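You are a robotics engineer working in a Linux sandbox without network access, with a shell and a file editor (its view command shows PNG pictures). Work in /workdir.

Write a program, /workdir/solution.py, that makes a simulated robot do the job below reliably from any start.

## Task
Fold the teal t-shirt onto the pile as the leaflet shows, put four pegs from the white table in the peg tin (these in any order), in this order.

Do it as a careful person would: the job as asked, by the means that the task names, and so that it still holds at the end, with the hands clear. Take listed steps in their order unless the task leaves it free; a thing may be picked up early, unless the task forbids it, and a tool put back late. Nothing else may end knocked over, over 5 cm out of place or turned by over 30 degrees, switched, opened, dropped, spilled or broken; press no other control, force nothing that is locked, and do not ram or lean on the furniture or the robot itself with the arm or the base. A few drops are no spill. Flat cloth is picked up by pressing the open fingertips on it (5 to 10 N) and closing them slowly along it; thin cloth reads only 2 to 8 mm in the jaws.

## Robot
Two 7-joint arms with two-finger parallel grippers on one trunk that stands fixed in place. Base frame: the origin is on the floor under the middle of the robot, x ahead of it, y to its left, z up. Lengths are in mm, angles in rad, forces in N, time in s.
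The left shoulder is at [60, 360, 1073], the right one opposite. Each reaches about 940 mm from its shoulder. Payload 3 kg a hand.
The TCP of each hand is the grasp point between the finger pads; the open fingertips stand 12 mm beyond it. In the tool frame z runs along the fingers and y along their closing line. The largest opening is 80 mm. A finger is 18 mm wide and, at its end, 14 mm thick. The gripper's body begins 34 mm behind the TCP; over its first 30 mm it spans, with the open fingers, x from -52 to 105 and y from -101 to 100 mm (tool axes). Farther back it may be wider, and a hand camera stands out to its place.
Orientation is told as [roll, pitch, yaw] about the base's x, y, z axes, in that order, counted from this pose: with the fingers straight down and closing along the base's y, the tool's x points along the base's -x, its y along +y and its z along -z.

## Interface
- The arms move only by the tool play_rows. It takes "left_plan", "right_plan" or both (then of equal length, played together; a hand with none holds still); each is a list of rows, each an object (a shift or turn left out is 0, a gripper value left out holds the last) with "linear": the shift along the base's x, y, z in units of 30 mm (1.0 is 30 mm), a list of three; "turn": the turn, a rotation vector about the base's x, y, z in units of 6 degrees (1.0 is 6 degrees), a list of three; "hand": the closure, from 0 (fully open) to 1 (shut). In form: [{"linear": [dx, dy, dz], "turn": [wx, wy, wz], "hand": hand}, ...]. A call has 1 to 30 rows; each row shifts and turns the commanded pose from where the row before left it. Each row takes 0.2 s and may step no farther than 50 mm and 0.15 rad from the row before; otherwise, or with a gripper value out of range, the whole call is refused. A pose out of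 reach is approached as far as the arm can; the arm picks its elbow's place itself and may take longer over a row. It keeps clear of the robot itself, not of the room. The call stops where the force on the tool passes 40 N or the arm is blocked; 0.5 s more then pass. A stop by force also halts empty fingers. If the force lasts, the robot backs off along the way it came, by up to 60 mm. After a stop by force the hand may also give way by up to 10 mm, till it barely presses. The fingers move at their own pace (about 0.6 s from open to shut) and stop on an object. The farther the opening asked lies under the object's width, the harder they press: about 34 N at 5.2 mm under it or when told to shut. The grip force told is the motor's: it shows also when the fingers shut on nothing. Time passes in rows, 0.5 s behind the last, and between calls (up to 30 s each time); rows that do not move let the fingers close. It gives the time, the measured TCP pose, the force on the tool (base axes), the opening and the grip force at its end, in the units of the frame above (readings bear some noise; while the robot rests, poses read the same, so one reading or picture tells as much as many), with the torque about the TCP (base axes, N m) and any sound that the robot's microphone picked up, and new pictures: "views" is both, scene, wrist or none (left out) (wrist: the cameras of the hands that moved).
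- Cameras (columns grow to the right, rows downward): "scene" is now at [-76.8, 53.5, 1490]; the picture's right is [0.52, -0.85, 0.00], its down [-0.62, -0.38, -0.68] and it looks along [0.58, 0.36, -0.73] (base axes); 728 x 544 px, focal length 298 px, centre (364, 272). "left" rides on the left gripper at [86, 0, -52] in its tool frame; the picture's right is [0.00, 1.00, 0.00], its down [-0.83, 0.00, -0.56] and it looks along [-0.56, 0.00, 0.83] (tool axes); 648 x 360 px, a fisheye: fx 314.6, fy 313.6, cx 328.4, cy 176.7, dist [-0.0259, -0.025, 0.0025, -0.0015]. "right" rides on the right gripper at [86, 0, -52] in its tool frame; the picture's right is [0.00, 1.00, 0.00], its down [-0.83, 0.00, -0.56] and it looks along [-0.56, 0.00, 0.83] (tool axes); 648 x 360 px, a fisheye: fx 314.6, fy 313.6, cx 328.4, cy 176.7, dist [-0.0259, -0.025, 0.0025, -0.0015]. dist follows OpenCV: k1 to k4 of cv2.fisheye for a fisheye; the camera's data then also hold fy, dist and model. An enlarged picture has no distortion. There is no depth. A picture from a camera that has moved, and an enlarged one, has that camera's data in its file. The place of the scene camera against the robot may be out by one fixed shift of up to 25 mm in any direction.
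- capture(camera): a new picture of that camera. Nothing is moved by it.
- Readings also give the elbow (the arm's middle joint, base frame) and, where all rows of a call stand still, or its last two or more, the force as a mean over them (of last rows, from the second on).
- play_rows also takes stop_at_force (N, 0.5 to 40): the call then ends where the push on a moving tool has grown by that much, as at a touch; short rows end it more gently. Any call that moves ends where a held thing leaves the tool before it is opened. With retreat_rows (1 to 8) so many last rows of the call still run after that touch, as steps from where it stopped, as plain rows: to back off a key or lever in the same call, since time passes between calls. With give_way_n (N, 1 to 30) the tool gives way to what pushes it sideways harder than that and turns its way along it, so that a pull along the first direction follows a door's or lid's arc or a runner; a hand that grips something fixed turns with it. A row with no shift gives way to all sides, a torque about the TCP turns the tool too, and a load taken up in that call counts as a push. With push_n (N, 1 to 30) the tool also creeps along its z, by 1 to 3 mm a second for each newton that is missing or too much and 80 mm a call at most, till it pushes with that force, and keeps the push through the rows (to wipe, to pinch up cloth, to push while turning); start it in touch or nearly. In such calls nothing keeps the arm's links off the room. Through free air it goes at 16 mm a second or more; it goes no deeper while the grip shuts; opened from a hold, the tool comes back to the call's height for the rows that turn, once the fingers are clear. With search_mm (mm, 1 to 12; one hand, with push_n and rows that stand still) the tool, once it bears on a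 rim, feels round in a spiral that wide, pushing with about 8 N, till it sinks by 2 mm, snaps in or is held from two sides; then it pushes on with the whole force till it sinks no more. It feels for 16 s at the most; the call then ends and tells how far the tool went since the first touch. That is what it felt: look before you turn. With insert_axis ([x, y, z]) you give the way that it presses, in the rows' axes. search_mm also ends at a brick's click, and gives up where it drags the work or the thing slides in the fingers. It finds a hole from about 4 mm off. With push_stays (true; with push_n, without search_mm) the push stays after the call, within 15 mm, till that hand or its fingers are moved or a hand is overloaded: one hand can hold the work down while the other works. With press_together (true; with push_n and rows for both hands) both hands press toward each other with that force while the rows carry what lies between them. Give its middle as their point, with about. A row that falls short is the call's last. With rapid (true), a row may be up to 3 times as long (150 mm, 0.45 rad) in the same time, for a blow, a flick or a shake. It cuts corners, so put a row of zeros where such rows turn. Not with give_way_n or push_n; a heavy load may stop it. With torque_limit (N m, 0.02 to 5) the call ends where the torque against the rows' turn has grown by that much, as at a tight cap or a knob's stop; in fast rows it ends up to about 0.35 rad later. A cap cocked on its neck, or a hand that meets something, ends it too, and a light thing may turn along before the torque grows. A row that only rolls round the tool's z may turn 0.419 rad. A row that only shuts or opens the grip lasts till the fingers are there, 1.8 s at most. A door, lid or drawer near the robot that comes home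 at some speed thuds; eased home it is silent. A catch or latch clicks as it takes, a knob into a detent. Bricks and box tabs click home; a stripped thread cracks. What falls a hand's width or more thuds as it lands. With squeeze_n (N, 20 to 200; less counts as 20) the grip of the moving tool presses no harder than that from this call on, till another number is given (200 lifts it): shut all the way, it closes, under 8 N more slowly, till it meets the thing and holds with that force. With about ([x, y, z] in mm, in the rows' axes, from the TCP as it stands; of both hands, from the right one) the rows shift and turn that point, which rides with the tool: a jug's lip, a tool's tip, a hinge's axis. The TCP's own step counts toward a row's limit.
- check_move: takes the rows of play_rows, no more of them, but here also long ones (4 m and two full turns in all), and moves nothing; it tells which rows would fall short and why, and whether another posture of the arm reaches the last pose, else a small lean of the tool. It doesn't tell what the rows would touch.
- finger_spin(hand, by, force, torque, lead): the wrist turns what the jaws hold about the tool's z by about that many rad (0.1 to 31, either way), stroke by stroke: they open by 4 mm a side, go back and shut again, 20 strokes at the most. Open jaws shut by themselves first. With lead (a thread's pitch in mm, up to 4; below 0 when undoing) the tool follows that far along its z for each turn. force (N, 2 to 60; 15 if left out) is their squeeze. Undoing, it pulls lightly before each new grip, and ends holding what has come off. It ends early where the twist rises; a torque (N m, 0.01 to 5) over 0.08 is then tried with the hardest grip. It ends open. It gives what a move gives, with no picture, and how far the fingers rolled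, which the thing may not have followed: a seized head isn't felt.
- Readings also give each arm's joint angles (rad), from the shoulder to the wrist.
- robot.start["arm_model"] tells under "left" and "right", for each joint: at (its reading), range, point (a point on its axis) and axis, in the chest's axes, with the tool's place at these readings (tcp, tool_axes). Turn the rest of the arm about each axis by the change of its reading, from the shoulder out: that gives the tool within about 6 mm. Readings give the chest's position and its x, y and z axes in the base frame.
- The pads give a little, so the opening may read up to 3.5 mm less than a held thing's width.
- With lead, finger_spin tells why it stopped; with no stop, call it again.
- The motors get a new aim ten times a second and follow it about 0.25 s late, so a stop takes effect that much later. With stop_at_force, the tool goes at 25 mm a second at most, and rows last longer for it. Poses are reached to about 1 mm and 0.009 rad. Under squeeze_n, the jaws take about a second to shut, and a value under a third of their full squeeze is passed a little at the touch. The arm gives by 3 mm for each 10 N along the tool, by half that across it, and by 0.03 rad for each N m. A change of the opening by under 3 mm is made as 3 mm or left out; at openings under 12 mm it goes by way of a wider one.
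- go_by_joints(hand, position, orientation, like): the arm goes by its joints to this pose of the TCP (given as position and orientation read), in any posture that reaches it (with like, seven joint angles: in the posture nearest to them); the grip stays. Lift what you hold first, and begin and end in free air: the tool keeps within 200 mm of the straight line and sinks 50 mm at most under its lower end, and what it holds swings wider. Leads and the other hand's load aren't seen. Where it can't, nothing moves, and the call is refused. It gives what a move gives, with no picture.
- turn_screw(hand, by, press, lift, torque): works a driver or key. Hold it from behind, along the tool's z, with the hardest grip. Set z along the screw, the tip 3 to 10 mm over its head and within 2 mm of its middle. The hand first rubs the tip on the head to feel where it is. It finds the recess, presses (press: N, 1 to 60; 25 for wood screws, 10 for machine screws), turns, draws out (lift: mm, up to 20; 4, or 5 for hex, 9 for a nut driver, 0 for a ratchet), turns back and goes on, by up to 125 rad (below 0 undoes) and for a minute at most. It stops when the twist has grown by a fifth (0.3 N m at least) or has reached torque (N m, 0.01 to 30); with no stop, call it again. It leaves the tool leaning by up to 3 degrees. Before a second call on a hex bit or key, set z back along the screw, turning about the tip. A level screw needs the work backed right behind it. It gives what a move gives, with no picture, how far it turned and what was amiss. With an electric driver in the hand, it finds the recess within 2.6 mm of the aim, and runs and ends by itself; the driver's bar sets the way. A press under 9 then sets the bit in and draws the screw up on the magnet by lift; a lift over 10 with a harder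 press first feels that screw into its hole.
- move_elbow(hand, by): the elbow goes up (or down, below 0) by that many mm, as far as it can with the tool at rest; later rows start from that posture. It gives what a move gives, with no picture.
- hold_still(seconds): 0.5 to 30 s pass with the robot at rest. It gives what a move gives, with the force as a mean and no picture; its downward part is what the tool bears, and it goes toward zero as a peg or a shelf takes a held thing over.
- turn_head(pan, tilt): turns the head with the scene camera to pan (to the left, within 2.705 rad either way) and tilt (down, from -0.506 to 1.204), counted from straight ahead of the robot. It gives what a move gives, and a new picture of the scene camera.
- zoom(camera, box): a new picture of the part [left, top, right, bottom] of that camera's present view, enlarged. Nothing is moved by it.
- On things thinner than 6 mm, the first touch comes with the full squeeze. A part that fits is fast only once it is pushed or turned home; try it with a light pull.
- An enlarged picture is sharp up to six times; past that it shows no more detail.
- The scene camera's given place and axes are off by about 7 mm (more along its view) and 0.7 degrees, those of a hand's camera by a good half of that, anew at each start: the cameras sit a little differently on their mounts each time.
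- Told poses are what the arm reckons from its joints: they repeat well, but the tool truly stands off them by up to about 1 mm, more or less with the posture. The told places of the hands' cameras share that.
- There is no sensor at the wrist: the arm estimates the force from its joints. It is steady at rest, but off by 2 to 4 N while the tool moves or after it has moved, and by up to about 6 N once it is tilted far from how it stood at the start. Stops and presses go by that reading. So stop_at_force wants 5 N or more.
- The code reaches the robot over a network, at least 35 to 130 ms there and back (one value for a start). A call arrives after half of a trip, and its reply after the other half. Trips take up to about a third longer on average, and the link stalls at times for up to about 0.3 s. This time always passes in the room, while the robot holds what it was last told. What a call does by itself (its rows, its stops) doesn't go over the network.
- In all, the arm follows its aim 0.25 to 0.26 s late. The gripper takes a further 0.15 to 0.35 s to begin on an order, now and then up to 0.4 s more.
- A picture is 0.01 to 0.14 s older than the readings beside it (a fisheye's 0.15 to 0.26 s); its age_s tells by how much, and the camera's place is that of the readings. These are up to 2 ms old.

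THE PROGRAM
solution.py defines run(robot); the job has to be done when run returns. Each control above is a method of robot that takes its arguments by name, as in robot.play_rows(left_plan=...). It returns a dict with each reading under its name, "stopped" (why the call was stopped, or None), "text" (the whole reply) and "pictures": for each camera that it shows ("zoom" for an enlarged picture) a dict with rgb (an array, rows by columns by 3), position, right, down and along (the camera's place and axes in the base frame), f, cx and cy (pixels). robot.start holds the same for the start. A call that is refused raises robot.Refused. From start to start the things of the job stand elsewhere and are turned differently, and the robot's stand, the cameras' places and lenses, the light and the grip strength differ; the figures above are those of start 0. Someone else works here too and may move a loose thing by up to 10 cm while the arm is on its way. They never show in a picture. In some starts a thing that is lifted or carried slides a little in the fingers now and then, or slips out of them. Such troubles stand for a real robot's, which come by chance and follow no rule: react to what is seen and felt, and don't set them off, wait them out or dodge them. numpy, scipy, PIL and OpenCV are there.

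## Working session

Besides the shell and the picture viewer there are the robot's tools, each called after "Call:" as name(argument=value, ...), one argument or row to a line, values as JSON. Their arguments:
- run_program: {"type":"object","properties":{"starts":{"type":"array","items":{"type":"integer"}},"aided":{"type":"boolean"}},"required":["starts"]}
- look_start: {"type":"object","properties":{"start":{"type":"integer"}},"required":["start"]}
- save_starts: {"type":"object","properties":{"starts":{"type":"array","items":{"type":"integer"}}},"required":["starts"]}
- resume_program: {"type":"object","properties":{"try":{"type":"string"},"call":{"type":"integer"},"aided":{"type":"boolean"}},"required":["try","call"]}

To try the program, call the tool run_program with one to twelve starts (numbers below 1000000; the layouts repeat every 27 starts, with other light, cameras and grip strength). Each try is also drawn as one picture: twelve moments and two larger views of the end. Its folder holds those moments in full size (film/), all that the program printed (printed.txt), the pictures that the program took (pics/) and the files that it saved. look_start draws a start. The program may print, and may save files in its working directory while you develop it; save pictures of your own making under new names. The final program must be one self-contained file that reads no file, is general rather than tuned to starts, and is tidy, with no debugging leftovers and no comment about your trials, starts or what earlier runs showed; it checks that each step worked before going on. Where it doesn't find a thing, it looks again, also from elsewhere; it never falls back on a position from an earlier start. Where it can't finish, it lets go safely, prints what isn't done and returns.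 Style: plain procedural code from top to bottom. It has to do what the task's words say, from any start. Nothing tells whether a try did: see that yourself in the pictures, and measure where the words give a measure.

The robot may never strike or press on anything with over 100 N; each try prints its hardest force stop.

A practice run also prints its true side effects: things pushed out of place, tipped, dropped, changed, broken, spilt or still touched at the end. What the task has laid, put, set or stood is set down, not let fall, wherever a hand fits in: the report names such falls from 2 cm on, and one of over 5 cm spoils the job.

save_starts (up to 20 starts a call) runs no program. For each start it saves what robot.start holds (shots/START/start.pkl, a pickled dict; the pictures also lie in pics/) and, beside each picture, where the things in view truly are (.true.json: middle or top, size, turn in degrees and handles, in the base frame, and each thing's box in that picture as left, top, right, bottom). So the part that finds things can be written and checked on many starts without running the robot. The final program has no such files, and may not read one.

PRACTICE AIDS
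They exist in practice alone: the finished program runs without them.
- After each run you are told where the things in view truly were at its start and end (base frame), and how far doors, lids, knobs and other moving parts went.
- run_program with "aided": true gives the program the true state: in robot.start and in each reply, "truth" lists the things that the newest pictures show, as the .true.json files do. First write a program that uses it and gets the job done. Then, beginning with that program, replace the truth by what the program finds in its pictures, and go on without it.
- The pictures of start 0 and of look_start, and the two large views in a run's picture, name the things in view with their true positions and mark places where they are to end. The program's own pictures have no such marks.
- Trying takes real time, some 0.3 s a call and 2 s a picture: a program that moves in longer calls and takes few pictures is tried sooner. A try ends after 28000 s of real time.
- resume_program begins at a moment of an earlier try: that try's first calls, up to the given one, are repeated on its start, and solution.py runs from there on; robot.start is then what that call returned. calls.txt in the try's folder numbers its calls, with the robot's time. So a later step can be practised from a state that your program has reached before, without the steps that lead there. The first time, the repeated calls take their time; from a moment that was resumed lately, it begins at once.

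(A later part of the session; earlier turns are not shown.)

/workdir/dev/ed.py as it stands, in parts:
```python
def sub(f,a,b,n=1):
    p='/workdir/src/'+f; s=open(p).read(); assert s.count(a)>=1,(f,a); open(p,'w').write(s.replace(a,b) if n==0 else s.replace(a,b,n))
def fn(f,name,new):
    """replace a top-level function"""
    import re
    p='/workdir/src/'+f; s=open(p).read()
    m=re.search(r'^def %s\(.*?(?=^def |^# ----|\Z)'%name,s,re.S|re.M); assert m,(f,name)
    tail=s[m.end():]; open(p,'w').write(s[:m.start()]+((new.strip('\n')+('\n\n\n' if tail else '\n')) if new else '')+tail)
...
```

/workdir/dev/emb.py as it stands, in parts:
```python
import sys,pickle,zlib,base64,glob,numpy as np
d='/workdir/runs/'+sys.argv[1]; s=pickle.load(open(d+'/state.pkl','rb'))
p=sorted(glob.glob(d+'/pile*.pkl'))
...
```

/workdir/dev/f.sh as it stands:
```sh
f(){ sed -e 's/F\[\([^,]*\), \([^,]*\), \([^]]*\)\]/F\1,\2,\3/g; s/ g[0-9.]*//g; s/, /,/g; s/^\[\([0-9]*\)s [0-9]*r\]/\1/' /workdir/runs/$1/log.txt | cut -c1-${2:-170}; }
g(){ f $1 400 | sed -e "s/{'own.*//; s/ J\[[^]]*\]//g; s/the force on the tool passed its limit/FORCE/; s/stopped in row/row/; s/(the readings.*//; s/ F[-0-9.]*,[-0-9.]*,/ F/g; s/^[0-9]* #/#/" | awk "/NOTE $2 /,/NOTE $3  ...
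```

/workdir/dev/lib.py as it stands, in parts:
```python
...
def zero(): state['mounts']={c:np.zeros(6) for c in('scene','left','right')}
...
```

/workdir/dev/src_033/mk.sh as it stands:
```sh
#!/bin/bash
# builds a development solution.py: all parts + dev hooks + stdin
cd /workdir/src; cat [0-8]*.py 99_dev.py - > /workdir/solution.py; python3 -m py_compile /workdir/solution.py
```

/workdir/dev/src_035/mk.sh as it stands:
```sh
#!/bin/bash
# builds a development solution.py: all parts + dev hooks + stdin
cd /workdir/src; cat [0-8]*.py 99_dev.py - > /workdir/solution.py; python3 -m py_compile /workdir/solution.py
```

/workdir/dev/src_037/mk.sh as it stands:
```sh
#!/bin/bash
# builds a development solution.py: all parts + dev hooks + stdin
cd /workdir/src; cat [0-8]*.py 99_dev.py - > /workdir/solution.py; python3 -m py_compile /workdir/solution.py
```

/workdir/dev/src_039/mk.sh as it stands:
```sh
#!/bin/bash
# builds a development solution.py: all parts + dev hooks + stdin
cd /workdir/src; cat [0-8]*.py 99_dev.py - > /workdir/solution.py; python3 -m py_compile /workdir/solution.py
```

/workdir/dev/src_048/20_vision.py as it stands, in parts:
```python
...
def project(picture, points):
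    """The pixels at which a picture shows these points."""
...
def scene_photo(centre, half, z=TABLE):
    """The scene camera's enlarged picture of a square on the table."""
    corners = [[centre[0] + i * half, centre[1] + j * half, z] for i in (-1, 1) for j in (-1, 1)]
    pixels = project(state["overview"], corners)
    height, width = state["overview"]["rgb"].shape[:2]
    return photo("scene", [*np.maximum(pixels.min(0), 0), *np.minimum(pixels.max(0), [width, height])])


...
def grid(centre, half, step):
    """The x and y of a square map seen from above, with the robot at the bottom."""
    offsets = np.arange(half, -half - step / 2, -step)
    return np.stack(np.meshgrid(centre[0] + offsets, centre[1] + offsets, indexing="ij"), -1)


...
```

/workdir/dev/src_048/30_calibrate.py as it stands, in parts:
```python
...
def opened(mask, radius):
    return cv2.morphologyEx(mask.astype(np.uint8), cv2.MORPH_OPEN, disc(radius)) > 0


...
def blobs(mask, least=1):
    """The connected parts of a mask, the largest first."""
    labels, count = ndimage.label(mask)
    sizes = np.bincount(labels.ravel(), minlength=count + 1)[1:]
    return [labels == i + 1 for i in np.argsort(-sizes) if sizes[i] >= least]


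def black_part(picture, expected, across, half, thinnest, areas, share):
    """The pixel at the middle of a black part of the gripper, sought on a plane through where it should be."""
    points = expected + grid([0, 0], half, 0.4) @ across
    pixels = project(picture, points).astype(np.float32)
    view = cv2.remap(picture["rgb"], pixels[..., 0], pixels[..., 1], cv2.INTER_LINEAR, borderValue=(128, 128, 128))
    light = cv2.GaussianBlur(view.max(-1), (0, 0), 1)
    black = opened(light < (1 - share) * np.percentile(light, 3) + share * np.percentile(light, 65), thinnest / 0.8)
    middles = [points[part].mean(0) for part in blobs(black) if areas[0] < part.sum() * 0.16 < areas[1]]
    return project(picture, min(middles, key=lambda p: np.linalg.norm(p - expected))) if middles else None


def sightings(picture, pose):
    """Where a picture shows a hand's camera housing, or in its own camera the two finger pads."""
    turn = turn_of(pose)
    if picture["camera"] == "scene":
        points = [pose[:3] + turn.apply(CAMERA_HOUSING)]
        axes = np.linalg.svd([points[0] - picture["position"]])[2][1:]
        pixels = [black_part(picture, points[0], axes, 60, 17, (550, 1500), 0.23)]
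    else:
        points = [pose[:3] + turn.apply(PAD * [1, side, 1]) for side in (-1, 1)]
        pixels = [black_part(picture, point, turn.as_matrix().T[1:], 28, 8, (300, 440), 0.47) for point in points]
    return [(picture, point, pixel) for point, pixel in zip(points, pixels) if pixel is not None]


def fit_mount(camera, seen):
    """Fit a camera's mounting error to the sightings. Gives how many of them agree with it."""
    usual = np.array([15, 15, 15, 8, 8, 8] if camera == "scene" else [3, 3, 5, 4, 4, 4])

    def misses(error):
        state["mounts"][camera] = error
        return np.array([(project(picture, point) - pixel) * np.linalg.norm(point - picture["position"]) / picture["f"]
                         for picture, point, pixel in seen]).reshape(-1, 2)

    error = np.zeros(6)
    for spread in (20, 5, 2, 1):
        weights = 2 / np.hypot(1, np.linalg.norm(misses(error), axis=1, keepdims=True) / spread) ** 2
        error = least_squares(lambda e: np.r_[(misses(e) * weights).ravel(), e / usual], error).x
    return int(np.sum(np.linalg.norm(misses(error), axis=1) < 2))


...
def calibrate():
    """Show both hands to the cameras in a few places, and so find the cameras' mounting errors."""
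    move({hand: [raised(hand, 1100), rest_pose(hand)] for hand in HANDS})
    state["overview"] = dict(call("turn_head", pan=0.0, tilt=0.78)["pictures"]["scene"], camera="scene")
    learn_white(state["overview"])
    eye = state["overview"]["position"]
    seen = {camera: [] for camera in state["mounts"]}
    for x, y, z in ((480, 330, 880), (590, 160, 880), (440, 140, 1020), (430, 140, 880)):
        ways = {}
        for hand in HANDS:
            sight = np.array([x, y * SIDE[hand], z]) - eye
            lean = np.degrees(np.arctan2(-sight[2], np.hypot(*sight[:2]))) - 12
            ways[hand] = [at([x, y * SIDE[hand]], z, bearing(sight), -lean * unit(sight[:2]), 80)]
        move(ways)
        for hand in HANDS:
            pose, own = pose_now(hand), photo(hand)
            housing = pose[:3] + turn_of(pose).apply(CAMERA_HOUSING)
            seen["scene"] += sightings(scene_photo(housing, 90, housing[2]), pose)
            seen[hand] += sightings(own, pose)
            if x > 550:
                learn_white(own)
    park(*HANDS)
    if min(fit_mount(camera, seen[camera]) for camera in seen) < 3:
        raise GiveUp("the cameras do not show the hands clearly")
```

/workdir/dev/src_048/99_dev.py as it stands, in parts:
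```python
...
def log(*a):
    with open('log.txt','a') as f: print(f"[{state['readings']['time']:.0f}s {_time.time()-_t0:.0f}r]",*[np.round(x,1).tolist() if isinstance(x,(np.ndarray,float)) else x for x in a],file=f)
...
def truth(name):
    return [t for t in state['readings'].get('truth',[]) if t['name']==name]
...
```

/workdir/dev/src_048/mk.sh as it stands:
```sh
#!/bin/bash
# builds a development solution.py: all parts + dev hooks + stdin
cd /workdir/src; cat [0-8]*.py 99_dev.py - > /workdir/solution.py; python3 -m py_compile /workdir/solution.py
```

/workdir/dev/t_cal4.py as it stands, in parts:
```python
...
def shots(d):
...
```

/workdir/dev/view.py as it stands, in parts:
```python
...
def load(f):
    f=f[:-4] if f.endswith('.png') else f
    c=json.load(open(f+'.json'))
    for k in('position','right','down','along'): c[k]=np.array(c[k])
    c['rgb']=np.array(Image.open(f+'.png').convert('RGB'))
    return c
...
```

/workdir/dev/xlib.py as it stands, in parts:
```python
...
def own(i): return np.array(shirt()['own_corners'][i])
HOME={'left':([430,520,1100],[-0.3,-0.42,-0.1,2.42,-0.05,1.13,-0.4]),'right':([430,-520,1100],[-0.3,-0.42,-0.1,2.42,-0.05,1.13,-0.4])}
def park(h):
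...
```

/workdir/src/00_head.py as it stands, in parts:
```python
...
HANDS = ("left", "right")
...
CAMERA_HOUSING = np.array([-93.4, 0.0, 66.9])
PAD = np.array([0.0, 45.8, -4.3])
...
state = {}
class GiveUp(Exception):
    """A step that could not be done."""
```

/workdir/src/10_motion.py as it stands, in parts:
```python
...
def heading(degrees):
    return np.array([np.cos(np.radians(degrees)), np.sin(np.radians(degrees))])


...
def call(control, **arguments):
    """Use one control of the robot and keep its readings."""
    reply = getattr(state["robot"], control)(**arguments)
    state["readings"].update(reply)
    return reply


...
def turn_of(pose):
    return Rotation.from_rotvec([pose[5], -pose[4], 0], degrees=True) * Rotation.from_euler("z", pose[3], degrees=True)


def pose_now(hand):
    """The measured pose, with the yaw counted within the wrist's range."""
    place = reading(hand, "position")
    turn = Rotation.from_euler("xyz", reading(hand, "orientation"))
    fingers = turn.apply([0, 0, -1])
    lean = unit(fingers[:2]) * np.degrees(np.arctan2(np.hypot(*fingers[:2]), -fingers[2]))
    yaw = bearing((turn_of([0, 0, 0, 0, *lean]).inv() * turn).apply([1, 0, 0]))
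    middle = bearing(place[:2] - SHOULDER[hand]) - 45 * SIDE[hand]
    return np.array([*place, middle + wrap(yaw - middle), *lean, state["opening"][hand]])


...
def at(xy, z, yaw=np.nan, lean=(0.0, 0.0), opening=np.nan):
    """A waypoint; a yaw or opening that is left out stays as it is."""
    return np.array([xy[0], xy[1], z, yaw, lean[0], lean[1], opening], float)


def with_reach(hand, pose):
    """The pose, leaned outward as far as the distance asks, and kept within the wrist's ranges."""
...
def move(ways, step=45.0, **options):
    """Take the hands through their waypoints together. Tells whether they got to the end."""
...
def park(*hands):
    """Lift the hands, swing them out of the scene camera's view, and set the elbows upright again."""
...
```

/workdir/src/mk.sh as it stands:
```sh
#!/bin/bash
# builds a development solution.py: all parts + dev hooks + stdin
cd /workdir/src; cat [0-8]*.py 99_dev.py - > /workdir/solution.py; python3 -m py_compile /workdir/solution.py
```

View /tmp/t.png

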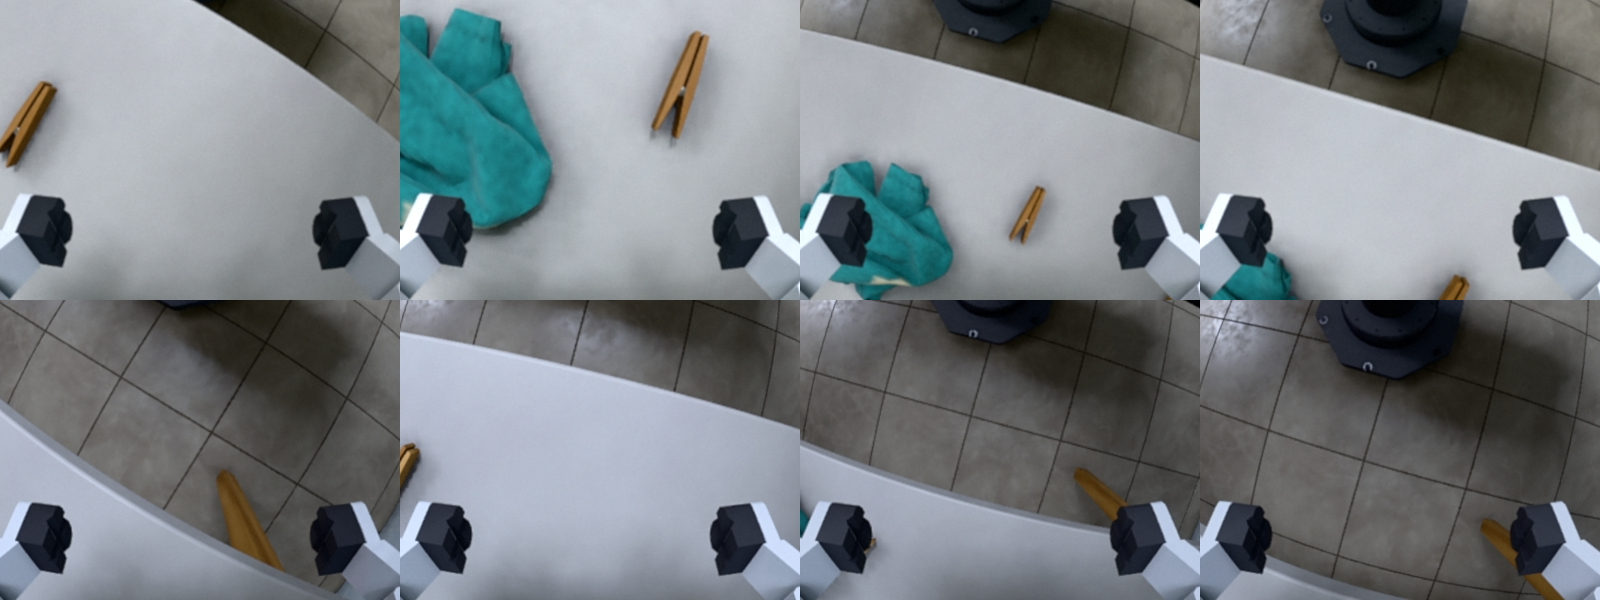

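```bash
cd /workdir/dev; cat > t_cal5.py <<'E'
from t_cal4 import *
def areas(picture, expected, across, half, thinnest, share):
    points = expected + grid([0, 0], half, 0.4) @ across
    pixels = project(picture, points).astype(np.float32)
    view = cv2.remap(picture["rgb"], pixels[..., 0], pixels[..., 1], cv2.INTER_LINEAR, borderValue=(128, 128, 128))
    light = cv2.GaussianBlur(view.max(-1), (0, 0), 1)
    black = opened(light < (1 - share) * np.percentile(light, 3) + share * np.percentile(light, 65), thinnest / 0.8)
    b=[(np.linalg.norm(points[p].mean(0)-expected),int(p.sum()*0.16)) for p in blobs(black)]
    return min(b)[1] if b else 0
for d in sorted(glob.glob('/workdir/runs/051*')+glob.glob('/workdir/runs/048*')+glob.glob('/workdir/runs/045*')):
    zero(); A={c:[] for c in state['mounts']}
    for hand,own,z,pose in shots(d):
        turn=turn_of(pose); P=pose[:3] + turn.apply(CAMERA_HOUSING)
        A['scene'].append(areas(z,P,np.linalg.svd([P - z["position"]])[2][1:],60,17,0.23))
        A[hand]+=[areas(own,pose[:3]+turn.apply(PAD*[1,s,1]),turn.as_matrix().T[1:],28,8,0.47) for s in(-1,1)]
    print(d[-7:],*[str(A[c]).replace(' ','') for c in A])
E
python3 t_cal5.py
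```

```text
start12 [722,730,722,716,707,705,719,738] [376,372,379,365,374,440,376,220] [357,319,440,562,331,329,277,313]
start13 [687,703,685,702,672,684,689,705] [364,372,362,352,370,368,362,353] [378,398,401,484,380,407,368,393]
start15 [705,740,712,732,697,722,708,1358] [312,318,324,296,330,310,327,304] [317,335,315,337,312,327,326,344]
start19 [750,754,758,763,740,760,781,769] [350,314,335,314,338,315,486,307] [398,386,389,377,386,398,376,369]
_start2 [725,804,740,744,728,733,739,762] [416,419,423,415,437,413,424,419] [326,355,330,368,328,388,331,354]
start25 [740,727,729,730,725,716,734,755] [363,365,357,358,352,477,358,358] [432,375,505,343,326,333,363,343]
_start4 [728,694,708,698,700,683,712,708] [387,387,385,385,386,392,385,383] [368,358,348,469,367,359,369,386]
_start5 [709,711,711,706,702,693,712,714] [371,366,383,356,373,356,492,363] [383,378,540,384,378,381,381,375]
_start6 [709,687,719,696,686,689,723,706] [382,366,381,364,380,362,376,53] [315,325,290,313,285,325,303,314]
_start7 [751,733,753,735,753,736,773,756] [305,320,304,312,328,308,313,317] [429,402,403,402,394,431,392,411]
_start8 [739,716,738,727,727,715,741,746] [407,429,405,426,407,423,398,1235] [336,326,332,550,335,337,332,330]
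_start9 [730,709,728,712,710,701,733,707] [354,362,365,359,352,365,360,363] [368,376,367,382,368,368,372,371]
start12 [726,719,712,715,710,710,718,736] [371,386,372,372,375,416,371,207] [355,315,454,361,336,335,273,316]
start13 [687,711,687,704,668,689,693,707] [374,364,378,354,368,349,366,355] [386,411,405,476,377,410,369,402]
start16 [716,701,715,708,705,695,713,720] [342,304,330,294,350,310,349,296] [408,373,403,421,403,396,406,409]
start18 [719,715,721,1789,712,708,727,716] [331,319,340,318,371,318,338,324] [387,396,377,399,376,506,374,394]
_start2 [728,763,736,738,728,737,763,755] [409,420,420,407,421,403,422,403] [335,353,326,356,328,380,322,339]
start21 [691,693,684,695,669,680,680,693] [419,402,400,407,406,412,399,398] [417,392,424,398,395,407,388,376]
start22 [710,696,702,696,677,681,707,688] [393,372,374,366,398,356,376,396] [381,380,445,378,375,414,356,355]
start23 [748,731,742,739,733,736,1178,742] [421,432,422,431,419,445,325,212] [380,417,369,420,378,414,367,402]
_start3 [706,733,711,731,696,730,708,736] [365,345,359,344,366,334,357,1115] [397,706,393,399,398,435,398,394]
_start6 [709,687,719,696,686,689,723,706] [382,366,383,360,380,362,376,53] [315,325,290,313,285,325,303,314]
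_start8 [738,717,736,725,725,716,743,728] [400,445,406,435,400,417,407,1195] [342,330,340,361,328,337,345,325]
_start9 [728,707,719,712,717,700,725,717] [358,354,362,364,354,356,361,359] [380,364,372,381,370,370,370,364]
start27 [1316,731,733,729,729,718,756,724] [337,349,327,355,376,353,350,353] [344,339,341,329,339,348,340,339]
start28 [725,746,745,742,728,736,1615,775] [520,506,508,487,514,493,519,489] [373,368,472,384,359,378,366,382]
start32 [694,719,698,707,680,696,689,708] [361,359,378,358,383,351,435,351] [385,381,482,366,376,365,388,370]
start33 [711,725,715,724,701,713,714,748] [429,452,419,437,416,624,423,902] [403,400,410,384,372,380,391,377]
start37 [766,762,778,774,786,785,779,787] [337,336,315,329,321,328,407,329] [312,341,385,365,324,341,321,343]
start38 [771,1415,774,772,776,774,976,784] [411,400,567,387,405,392,415,383] [391,374,385,365,387,367,374,362]
start39 [700,705,700,704,684,688,704,706] [416,411,422,414,425,412,215,207] [332,307,350,477,337,318,336,311]
start44 [738,747,741,751,740,753,750,763] [323,332,325,328,338,334,336,1275] [372,383,363,380,365,405,385,385]
start47 [742,693,717,705,714,693,723,703] [421,391,419,398,421,393,410,389] [323,344,318,341,310,329,313,323]
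start50 [706,679,693,679,668,652,688,681] [471,461,479,452,504,890,229,213] [361,339,339,611,350,339,352,332]
start51 [697,689,692,689,672,672,689,688] [372,361,378,360,389,359,366,356] [473,392,419,414,424,428,418,402]
start53 [748,741,1368,738,741,739,802,755] [309,314,534,308,314,311,309,1012] [385,437,427,435,391,431,635,417]
```

```bash
cd /workdir/dev; cat > /tmp/e.py <<'E'
from ed import *
fn('30_calibrate.py','black_part','''
def black_part(picture, expected, across, half, thinnest, area, ratio, share):
    """The pixel at the middle of a black part of the gripper, sought on a plane through where it should be."""
    points = expected + grid([0, 0], half, 0.4) @ across
    pixels = project(picture, points).astype(np.float32)
    view = cv2.remap(picture["rgb"], pixels[..., 0], pixels[..., 1], cv2.INTER_LINEAR, borderValue=(128, 128, 128))
    light = cv2.GaussianBlur(view.max(-1), (0, 0), 1)
    black = opened(light < (1 - share) * np.percentile(light, 3) + share * np.percentile(light, 65), thinnest / 0.8)
    middles = [points[part].mean(0) for part in blobs(black) if area / ratio < part.sum() * 0.16 < area * ratio]
    return project(picture, min(middles, key=lambda p: np.linalg.norm(p - expected))) if middles else None
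''')
sub('30_calibrate.py','def sightings(picture, pose):','def sightings(picture, pose, ratio):')
sub('30_calibrate.py','''the two finger pads."""''','''the two finger pads,
    if they look as large as they should to within that ratio."""''')
sub('30_calibrate.py','(550, 1500), 0.23','720, ratio, 0.23')
sub('30_calibrate.py','(300, 440), 0.47','370, ratio, 0.47')
sub('30_calibrate.py','''    seen = {camera: [] for camera in state["mounts"]}
''','''    shots = {camera: [] for camera in state["mounts"]}
''')
sub('30_calibrate.py','''            seen["scene"] += sightings(scene_photo(housing, 90, housing[2]), pose)
            seen[hand] += sightings(own, pose)
''','''            shots["scene"].append((scene_photo(housing, 90, housing[2]), pose))
            shots[hand].append((own, pose))
''')
sub('30_calibrate.py','''    if min(fit_mount(camera, seen[camera]) for camera in seen) < 3:
        raise GiveUp("the cameras do not show the hands clearly")
''','''    for camera in shots:
        for ratio in (1.8, 1.3):
            fit_mount(camera, [seen for picture, pose in shots[camera] for seen in sightings(picture, pose, ratio)])
''')
sub('30_calibrate.py','''    """Fit a camera's mounting error to the sightings. Gives how many of them agree with it."""''','''    """Fit a camera's mounting error to the sightings; it is kept only if three of them agree with it."""''')
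sub('30_calibrate.py','''    error = np.zeros(6)
    for spread''','''    error = before = state["mounts"][camera]
    for spread''')
sub('30_calibrate.py','''    return int(np.sum(np.linalg.norm(misses(error), axis=1) < 2))
''','''    agree = np.count_nonzero(np.linalg.norm(misses(error), axis=1) < 2)
    state["mounts"][camera] = error if agree >= 3 else before
''')
E
PYTHONPATH=. python3 /tmp/e.py; cat > t_cal6.py <<'E'
from t_cal4 import *
for d in sorted(glob.glob('/workdir/runs/051*')+glob.glob('/workdir/runs/048*')):
    zero(); S=shots(d); out=[]
    old=pickle.load(open(d+'/state.pkl','rb'))['mounts'] if os.path.exists(d+'/state.pkl') else {c:np.zeros(6) for c in state['mounts']}
    for c in state['mounts']:
        sh=[(z if c=='scene' else own,pose) for hand,own,z,pose in S if c in('scene',hand)]
        for ratio in(1.8,1.3):
            seen=[s for p,pose in sh for s in sightings(p,pose,ratio)]; fit_mount(c,seen)
        ok=sum(np.linalg.norm(project(p,P)-px)*np.linalg.norm(P-p['position'])/p['f']<2 for p,P,px in seen)
        out.append('%d/%d '%(ok,len(seen))+str((state['mounts'][c]-old[c]).round().astype(int).tolist()).replace(' ',''))
    print(d[-7:],*out)
fit_mount('left',[]); print('empty ok')
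E
python3 t_cal6.py; for d in ../runs/04[58]* ../runs/051*; do . ./f.sh; echo ${d: -11}; f ${d##*/} 200 | sed -e 's/ J\[[^]]*\]//g; s/np.float64//g' | grep -A9 "edges {" | grep -E "edges|,7[56][0-9],.*,7[56][0-9]," | head -8 | sed -e 's/^[0-9]* #[0-9]* //; s/ F[-0-9.]*,[-0-9.]*,/ F/g; s/\[[-0-9]*,[-0-9]*,\([0-9]*\),[^]]*\]/\1/g; s/\(\.[0-9]\)[0-9]*/\1/g' | tr '\n' '|' | sed -e "s/'left': //g; s/'right': //g; s/|[0-9]* edges/\n edges/g"; echo; done | paste -s -d' ' | sed -e 's/ \(\/\?0[45][0-9]_\)/\n\1/g' | cut -c1-420
```

```text
start12 7/8 [0,3,-1,4,0,1] 7/7 [0,0,0,0,0,0] 6/6 [0,0,0,0,1,1]
start13 8/8 [-3,2,1,3,3,0] 8/8 [0,0,0,0,0,-1] 8/8 [0,0,0,0,0,0]
start16 6/8 [2,1,0,1,-1,-2] 8/8 [0,0,0,0,0,0] 7/8 [0,0,0,0,0,-1]
start18 7/7 [-2,0,0,1,3,-1] 8/8 [0,0,0,0,0,1] 7/8 [0,0,0,0,-1,-1]
_start2 7/8 [-2,-2,-2,-2,2,1] 8/8 [0,0,0,0,0,0] 8/8 [0,0,0,0,0,0]
start21 8/8 [-5,2,0,2,6,2] 8/8 [0,0,0,0,0,0] 8/8 [0,0,0,0,0,0]
start22 7/8 [2,1,1,2,-2,1] 8/8 [0,0,0,0,0,0] 7/8 [0,0,0,0,0,-1]
start23 7/7 [-1,5,1,7,0,1] 6/6 [0,0,0,0,1,2] 8/8 [0,0,0,0,0,0]
_start3 8/8 [-1,1,1,3,2,-1] 7/7 [0,0,0,0,0,0] 7/7 [0,0,0,0,0,-1]
_start6 7/8 [1,-4,0,-5,-2,3] 8/8 [0,0,0,0,1,2] 8/8 [0,0,0,0,0,0]
_start8 7/8 [-2,1,-1,1,2,1] 7/7 [0,0,0,0,0,0] 8/8 [0,0,0,0,0,0]
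_start9 8/8 [0,3,-1,4,0,1] 8/8 [0,0,0,0,0,0] 8/8 [0,0,0,0,0,0]
start27 7/7 [7,-14,-4,3,-7,6] 7/8 [-3,-1,-5,0,0,1] 8/8 [1,0,-8,0,-1,-2]
start28 7/7 [10,-7,2,0,4,-11] 8/8 [2,5,9,-1,0,0] 7/8 [-1,-2,2,0,0,1]
start32 8/8 [-1,1,-1,1,2,-1] 8/8 [0,0,0,0,0,0] 7/7 [0,0,0,0,0,-1]
start33 8/8 [2,1,2,2,-2,0] 7/7 [-1,1,3,0,0,1] 8/8 [0,0,0,0,0,0]
start37 8/8 [-1,1,1,2,1,-1] 7/8 [0,0,0,0,0,0] 7/8 [0,0,0,0,0,0]
start38 6/6 [-1,2,-2,3,2,-1] 7/7 [0,0,0,0,0,0] 8/8 [0,0,0,0,0,0]
start39 7/8 [3,4,0,6,-4,0] 7/7 [0,0,0,0,-1,-1] 7/7 [0,0,0,0,0,0]
start44 8/8 [0,1,0,1,-1,-1] 7/7 [0,0,0,0,0,0] 8/8 [0,0,0,0,0,-1]
start47 8/8 [4,3,-1,4,-4,1] 8/8 [0,0,0,0,0,-1] 8/8 [0,0,0,0,-1,-2]
start50 8/8 [-3,7,-24,4,9,10] 6/6 [2,3,9,0,1,2] 8/8 [2,-2,-7,0,0,-1]
start51 7/8 [-4,2,-1,3,4,2] 8/8 [0,0,0,0,0,1] 8/8 [0,0,0,0,-1,-1]
start53 6/7 [0,2,1,3,0,-1] 7/7 [0,0,0,0,0,0] 7/7 [0,0,0,0,1,2]
empty ok
045_start12 
045_start13 333 edges {(6.4),(-7.7)} length 213.9|l 759 F15.0 o54.0 r 758 F9.9 o54.0 |l 759 F11.9 o8.4 r 760 F14.5 o7.6 |l 765 F1.7 o8.0 r 764 F0.8 o7.1   edges {(0.3),(4.3)} length 230.0|l 759 F11.3 o53.3 r 758 F11.3 o53.8 |l 762 F14.4 o6.9 r 760 F13.4 o8.0 |l 764 F7.1 o4.8 r 765 F0.6 o7.6 |
045_start15 406 edges {(3.7),(-11.9)} length 220.4|l 758 F8.0 o54.0 r 759 F4.8 o53.8 |l 759 F7.0 o9.3 r 761 F9.9 o8.6 |l 766 F-2.2 o8.9 r 765 F1.4 o7.8   edges {(3.7),(3.2)} length 231.7|l 758 F8.4 o53.6 r 759 F8.0 o54.0 |l 759 F10.6 o6.7 r 760 F10.4 o7.2 |l 765 F-1.3 o6.3 r 765 F2.1 o7.0 |
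045_start19 401 edges {(4.3),(-4.6)} length 229.8|l 758 F7.9 o54.3 r 758 F7.5 o54.0 |l 760 F7.9 o8.0 r 760 F12.2 o7.2 |l 766 F0.8 o7.6 r 766 F2.7 o6.8 |
/045_start2 504 edges {(2.6),(2.6)} length 231.9|l 758 F7.1 o53.6 r 757 F7.3 o54.1 |l 759 F8.1 o7.6 r 758 F9.7 o7.6 |l 767 F-0.2 o7.4 r 766 F1.1 o7.6 |
045_start25 435 edges {(3.7),(-6.3)} length 231.5|l 758 F9.8 o54.1 r 758 F7.2 o53.8 |l 759 F14.7 o8.2 r 760 F8.9 o7.4 |l 766 F3.2 o8.0 r 766 F0.8 o7.0 |
/045_start4 342 edges {(3.9),(0.2)} length 240.1|l 758 F3.7 o53.8 r 757 F5.2 o53.6 |l 761 F8.8 o8.6 r 758 F7.0 o8.0 |l 765 F1.1 o8.4 r 767 F-1.8 o6.8 |
/045_start5 658 edges {(4.7),(-12.0)} length 241.6|l 757 F5.9 o54.4 r 759 F9.2 o54.0 |l 758 F5.7 o9.0 r 761 F12.1 o3.6 |l 766 F-2.4 o8.3 r 764 F-0.5 o3.2 |
/045_start6 
/045_start7 410 edges {(2.0),(-12.9)} length 231.8|l 757 F6.0 o54.1 r 758 F6.9 o54.1 |l 758 F8.6 o7.8 r 758 F9.0 o8.0 |l 766 F0.2 o7.7 r 766 F0.8 o7.4 |
/045_start8 616 edges {(10.4),(8.3)} length 229.6|l 759 F7.9 o54.0 r 758 F6.9 o54.0 |l 760 F7.8 o8.5 r 760 F9.5 o6.5 |l 765 F0.6 o4.5 r 765 F-0.7 o6.2 |
/045_start9 
048_start12 
048_start13 324 edges {(3.9),(-1.3)} length 228.6|l 758 F9.2 o53.8 r 757 F8.2 o54.0 |l 760 F11.9 o5.9 r 757 F5.9 o6.7 |l 765 F2.8 o5.7 r 767 F-1.1 o6.3 |
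048_start16 498 edges {(6.0),(-4.3)} length 225.9|l 758 F9.4 o54.3 r 758 F4.2 o54.0 |l 760 F11.6 o8.4 r 759 F8.9 o7.6 |l 766 F0.8 o8.0 r 765 F0.3 o7.2 |
048_start18 385 edges {(5.4),(3.9)} length 231.1|l 758 F8.2 o53.6 r 758 F6.1 o54.0 |l 760 F8.3 o7.6 r 759 F8.8 o8.3 |l 765 F-0.3 o7.2 r 766 F1.1 o7.9 |
/048_start2 595 edges {(-7.7),(3.6)} length 222.3|l 758 F4.7 o53.8 r 758 F6.4 o53.6 |l 758 F4.7 o2.8 r 760 F9.5 o7.6 |l 768 F0.4 o2.8 r 766 F0.9 o7.6 |
048_start21 449 edges {(2.3),(-10.5)} length 229.8|l 758 F9.9 o54.0 r 757 F5.8 o53.3 |l 760 F10.2 o6.3 r 759 F7.6 o7.0 |l 765 F0.6 o5.9 r 766 F-1.6 o7.0 |
048_start22 474 edges {(2.1),(-9.7)} length 235.4|l 758 F5.3 o53.9 r 758 F5.0 o53.9 |l 759 F7.2 o8.1 r 760 F6.4 o7.8 |l 766 F-1.8 o7.7 r 766 F0.7 o7.1 |
048_start23 792 edges {(0.3),(6.0)} length 230.1|l 758 F7.9 o53.6 r 758 F5.3 o54.0 |l 760 F7.9 o8.9 r 760 F9.3 o8.5 |l 764 F-0.8 o8.5 r 765 F1.4 o8.1 |
/048_start3 
/048_start6 484 edges {(3.3),(4.8)} length 223.0|l 758 F8.2 o54.3 r 758 F6.7 o54.1 |l 760 F11.4 o7.8 r 759 F8.7 o6.5 |l 765 F-0.3 o7.8 r 766 F2.8 o6.0 |
/048_start8 636 edges {(-5.2),(6.2)} length 227.2|l 758 F5.0 o53.8 r 757 F5.7 o53.5 |l 759 F8.9 o7.2 r 758 F7.8 o7.5 |l 766 F0.2 o6.8 r 766 F-1.8 o7.2 |
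/048_start9 668 edges {(-9.7),(3.2)} length 239.9|l 758 F7.4 o53.8 r 758 F4.1 o53.8 |l 760 F12.8 o6.5 r 760 F9.1 o8.9 |l 766 F2.0 o5.0 r 766 F0.5 o8.2 |
051_start27 
051_start28 
051_start32 590 edges {(4.1),(0.8)} length 234.8|l 758 F9.3 o53.8 r 758 F6.0 o53.8 |l 760 F13.0 o8.3 r 759 F8.8 o7.4 |l 766 F2.1 o7.7 r 766 F-1.4 o7.0 |
051_start33 1793 edges {(3.6),(-1.0)} length 231.7|l 758 F6.9 o53.6 r 758 F7.6 o54.0 |l 760 F11.0 o7.7 r 761 F14.1 o7.3 |l 765 F2.3 o7.6 r 765 F3.5 o6.8 |
051_start37 377 edges {(4.0),(-5.3)} length 232.7|l 758 F7.8 o54.4 r 758 F8.7 o54.1 |l 760 F13.1 o9.0 r 759 F10.3 o7.7 |l 765 F2.7 o8.6 r 766 F2.4 o7.4 |
051_start38 414 edges {(5.8),(-6.0)} length 233.3|l 758 F5.3 o53.7 r 758 F7.0 o53.9 |l 758 F8.4 o7.7 r 760 F12.2 o6.6 |l 766 F1.4 o7.0 r 765 F2.5 o6.4 |
051_start39 672 edges {(4.0),(-3.1)} length 225.2|l 759 F9.2 o53.9 r 758 F7.1 o54.2 |l 760 F11.4 o6.8 r 761 F9.3 o7.4 |l 765 F1.7 o6.5 r 764 F2.1 o7.1   edges {(5.9),(5.6)} length 222.6|l 759 F10.2 o54.2 r 758 F4.7 o53.9 |l 760 F12.8 o6.5 r 761 F10.2 o9.0 |l 765 F2.0 o5.9 r 765 F1.3 o8.7 |
051_start44 602 edges {(1.9),(4.0)} length 234.0|l 758 F9.0 o53.9 r 758 F9.9 o53.5 |l 760 F11.3 o8.8 r 760 F11.1 o7.3 |l 766 F2.3 o4.5 r 765 F-0.7 o7.3   edges {(3.5),-15} length 229.7|l 758 F9.7 o53.9 r 758 F8.5 o53.5 |l 760 F10.7 o7.3 r 759 F9.1 o7.7 |l 765 F0.1 o7.0 r 765 F-0.2 o4.2 |
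051_start47 368 edges {(4.1),(-5.2)} length 226.6|l 758 F8.1 o54.1 r 758 F6.1 o54.0 |l 759 F11.4 o8.5 r 760 F12.4 o8.2 |l 766 F1.7 o7.9 r 764 F2.9 o7.9 |
051_start50 
051_start51 345 edges {(9.5),(5.8)} length 226.3|l 759 F10.9 o53.8 r 759 F10.8 o53.8 |l 760 F10.8 o7.5 r 760 F12.7 o7.0 |l 765 F-0.7 o7.3 r 765 F2.5 o7.0   edges {(3.5),(7.7)} length 231.2|l 758 F10.1 o53.8 r 758 F6.9 o54.1 |l 759 F10.6 o7.0 r 759 F8.3 o7.0 |l 765 F-1.4 o6.8 r 765 F-0.5 o6.8 |
051_start53 401 edges {(4.0),-15} length 233.1|l 758 F5.7 o54.2 r 758 F4.6 o54.2 |l 759 F7.6 o7.3 r 759 F6.4 o6.6 |l 766 F-0.5 o6.6 r 767 F-2.8 o4.9   edges {(-12.9),(12.0)} length 234.8|l 757 F4.5 o54.2 r 758 F5.5 o53.5 |l 759 F8.5 o8.0 r 758 F5.3 o8.4 |l 766 F-0.7 o7.7 r 766 F-2.4 o7.7 |
```

```bash
cd /workdir/dev; cat > /tmp/x5.py <<'E'
def run(robot):
    state.update(robot=robot,readings=dict(robot.start),opening=dict.fromkeys(HANDS,80.0),loaded=True,mounts={c:np.zeros(6) for c in('scene',*HANDS)})
    park(*HANDS)
    state["overview"] = dict(call("turn_head", pan=0.0, tilt=0.78)["pictures"]["scene"], camera="scene")
    def tr():
        scene_photo([640,-460],220); log([(t['centre'],t['yaw']) for n in('yellow','red') for t in truth('folded %s t-shirt'%n)])
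    def P(x,y,z,yaw,lean): return with_reach('right',at([x,y],z,yaw,lean*heading(yaw),80))
    log('free'); move({'right':[at([474,-430],900,-14,opening=80),P(474,-430,820,-14,20),P(474,-430,755,-14,20)]})
    for x in(485,500,515,530): move({'right':[P(x,-430-(x-474)/4,755,-14,20)]},step=10)
    tr()
    log('push755')
    move({'right':[P(550,-470,755,-3,20)]},step=10)
    for x in(570,580,590,600): move({'right':[P(x,-470,755,-3,20)]},step=10)
    tr(); log('push760'); move({'right':[P(590,-470,760,-3,20)]},step=10)
    for x in(610,620,630): move({'right':[P(x,-470,760,-3,20)]},step=10)
    tr(); log('push757 upright'); move({'right':[P(620,-470,757,-3,0)]},step=10)
    for x in(645,655,665): move({'right':[P(x,-470,757,-3,0)]},step=10)
    tr()
E
cd ../src; ./mk.sh < /tmp/x5.py
```

```text
(no output)
```

Call:
run_program(
  starts=[33],
  aided=true,
)

```text
start 33: the program ran to its end; ended at 30 s after 26 calls; force stops 6, the hardest at 40 N; side effects: child pile was pushed out of place; picture: runs/052_start33/film.png
truly, at the start (base frame, mm): teal t-shirt middle [730.0, -107.0, 763.0], its own corners (two of the hem, then the upper outer ends) [[702.0, -118.0, 751.0], [697.0, -139.0, 741.0], [785.0, -150.0, 741.0], [632.0, -73.0, 741.0]], the middle of its top edge [770.0, -59.0, 742.0], 22% lying open; peg middle [556.0, 301.0, 748.0], turned -26.0 degrees; peg tin inside top [774.0, 179.0, 744.0], turned -20.0 degrees; peg middle [752.0, -311.0, 748.0], turned -145.0 degrees; peg middle [732.0, 445.0, 748.0], turned 172.0 degrees; peg middle [578.0, -267.0, 748.0], turned 132.0 degrees; peg tin middle [774.0, 179.0, 762.0], turned -20.0 degrees; folded yellow t-shirt middle [701.0, -476.0, 771.0], turned -93.0 degrees
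truly, at the end (base frame, mm): teal t-shirt middle [730.0, -107.0, 763.0], its own corners (two of the hem, then the upper outer ends) [[702.0, -118.0, 751.0], [697.0, -139.0, 741.0], [785.0, -150.0, 741.0], [632.0, -73.0, 741.0]], the middle of its top edge [770.0, -59.0, 742.0], 22% lying open; peg middle [556.0, 301.0, 748.0], turned -26.0 degrees; peg tin inside top [774.0, 179.0, 744.0], turned -20.0 degrees; peg middle [752.0, -311.0, 748.0], turned -145.0 degrees; peg middle [732.0, 445.0, 748.0], turned 172.0 degrees; peg middle [578.0, -267.0, 748.0], turned 132.0 degrees; folded red t-shirt middle [788.0, -489.0, 750.0], turned -92.0 degrees; folded yellow t-shirt middle [788.0, -480.0, 771.0], turned -89.0 degrees
```

```bash
cd /workdir/dev; . ./f.sh; r=$(ls ../runs | tail -1); f $r 200; f 051_start33 150 | awk '/MISFIT/,0' | grep -v '\[3[89][0-9],-\?[56][09][0-9],1[01]' | head -24
```

```text
3 #1 l [389,601,1100,0,0,0] F0.3,0.4,1.4 o80.0 r [390,-600,1100,0,0,0] F1.6,0.1,-0.4 o80.0 
7 free
11 #5 r [474,-430,756,-14,20,-5] F2.1,-0.5,-0.6 o80.0 J[0.4,0.6,-0.6,2.7,-0.6,-0.5,0.7] 
12 #6 r [485,-432,754,-14,20,-5] F0.0,-0.4,1.0 o80.0 
13 #7 r [496,-436,755,-14,19,-5] F0.7,0.8,0.8 o80.0 stopped in row 2 (right hand): the force on the tool passed its limit at 40 N (the readings are from after the
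14 #8 r [503,-438,755,-14,19,-5] F-0.1,-0.5,-0.5 o80.0 stopped in row 2 (right hand): the force on the tool passed its limit at 40 N (the readings are from after the
15 #9 r [508,-439,755,-14,19,-5] F-0.3,-0.5,-0.4 o80.0 stopped in row 2 (right hand): the force on the tool passed its limit at 40 N (the readings are from after the
15 [([701.0,-476.0,771.0],-93.0),([699.0,-487.0,750.0],-96.0)]
15 push755
16 #11 r [519,-447,755,-11,19,-4] F0.1,-1.8,0.8 o80.0 stopped in row 3 (right hand): the force on the tool passed its limit at 40 N (the readings are from after the
18 #12 r [542,-457,755,-7,20,-2] F2.5,-1.4,0.6 o80.0 stopped in row 5 (right hand): the force on the tool passed its limit at 40 N (the readings are from after the
19 #13 r [550,-460,755,-6,20,-2] F1.0,0.4,-0.2 o80.0 stopped in row 3 (right hand): the force on the tool passed its limit at 40 N (the readings are from after the
20 #14 r [590,-469,755,-3,20,-1] F2.5,0.5,0.6 o80.0 
21 #15 r [600,-471,756,-3,20,-1] F-0.2,-1.8,-1.3 o80.0 
21 [([728.0,-478.0,771.0],-89.0),([727.0,-486.0,750.0],-92.0)]
21 push760
22 #17 r [590,-470,760,-3,20,-1] F2.6,-1.0,0.0 o80.0 
24 #18 r [610,-471,760,-3,20,-1] F0.0,0.4,1.5 o80.0 
24 #19 r [620,-470,760,-3,20,-1] F-0.2,0.3,-0.3 o80.0 
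25 #20 r [630,-470,760,-3,20,-1] F0.7,-1.5,-1.1 o80.0 
25 [([757.0,-479.0,771.0],-90.0),([757.0,-488.0,750.0],-93.0)]
25 push757 upright
27 #22 r [620,-470,757,-3,1,0] F2.4,-1.7,-0.8 o80.0 
28 #23 r [645,-470,757,-3,0,0] F-0.8,-0.2,-0.6 o80.0 
29 #24 r [656,-470,757,-3,0,0] F-0.9,-0.1,3.0 o80.0 
30 #25 r [664,-471,757,-3,0,0] F0.4,-0.2,-1.1 o80.0 
30 [([788.0,-480.0,771.0],-89.0),([788.0,-489.0,750.0],-92.0)]
1860 MISFIT 89.5
1865 #1036 r [595,-113,820,-82,3,-20] F3.1,-0.6,-0.8 o80.0 
1868 #1037 r [596,-111,755,-82,3,-20] F2.0,-2.2,-0.6 o80.0 
1874 #1038 r [691,-342,755,-92,-1,-20] F0.5,0.2,-0.3 o80.0 J[0.7,0.9,-0.6,1.8,0.3,0.6,1.6] 
1876 #1039 r [705,-373,755,-93,-1,-20] F2.6,-1.1,1.4 o79.9 J[0.6,0.9,-0.6,1.8,0.3,0.6,1.6] 
1878 #1040 r [706,-341,900,-93,0,-1] F1.9,-0.5,0.5 o80.0 
1884 PILE 270 [631.4,-470.2] -14.0 [([625.0,-466.0,771.0],-104.0),([627.0,-476.0,750.0],-106.0)]
1887 #1044 r [480,-432,820,-14,20,-4] F3.2,-0.1,1.4 o80.0 
1890 #1045 r [480,-433,755,-14,19,-5] F-1.3,-0.9,1.8 o79.9 
1891 #1046 r [485,-433,755,-14,19,-5] F3.1,-1.1,0.6 o80.0 stopped in row 3 (right hand): the force on the tool passed its limit at 40 N (the readings 
1894 #1047 r [455,-430,900,-14,0,0] F0.7,-1.3,-0.8 o80.0 
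1896 PILE 0 [631.0,-470.3] -14.0 [([625.0,-466.0,771.0],-104.0),([627.0,-476.0,750.0],-106.0)]
1899 #1050 r [480,-432,820,-14,19,-5] F2.4,-2.1,-0.9 o80.0 
1902 #1051 r [479,-432,755,-14,20,-5] F2.2,-1.8,0.0 o80.0 
1903 #1052 r [498,-436,754,-14,19,-5] F0.6,-0.3,0.2 o80.0 stopped in row 4 (right hand): the force on the tool passed its limit at 40 N (the readings 
1906 #1053 r [467,-433,900,-14,0,0] F2.2,-0.2,0.3 o80.0 
1908 PILE 0 [630.9,-470.4] -14.0 [([625.0,-466.0,771.0],-104.0),([627.0,-476.0,750.0],-106.0)]
1911 #1056 r [479,-433,821,-14,19,-5] F2.0,-1.1,0.3 o80.0 
1914 #1057 r [480,-433,755,-14,19,-5] F0.4,0.0,-1.1 o80.0 
1915 #1058 r [492,-436,755,-14,19,-5] F-0.4,-0.7,-0.4 o80.0 stopped in row 3 (right hand): the force on the tool passed its limit at 40 N (the reading
1918 #1059 r [462,-433,900,-14,0,0] F1.3,0.8,-2.7 o80.0 
1920 PILE 0 [630.9,-470.3] -14.0 [([625.0,-466.0,771.0],-104.0),([627.0,-476.0,750.0],-106.0)]
1923 #1062 r [479,-432,820,-14,19,-5] F0.2,-1.2,1.3 o80.0 
1926 #1063 r [479,-432,755,-14,20,-5] F-0.7,-0.8,6.4 o79.9 
```

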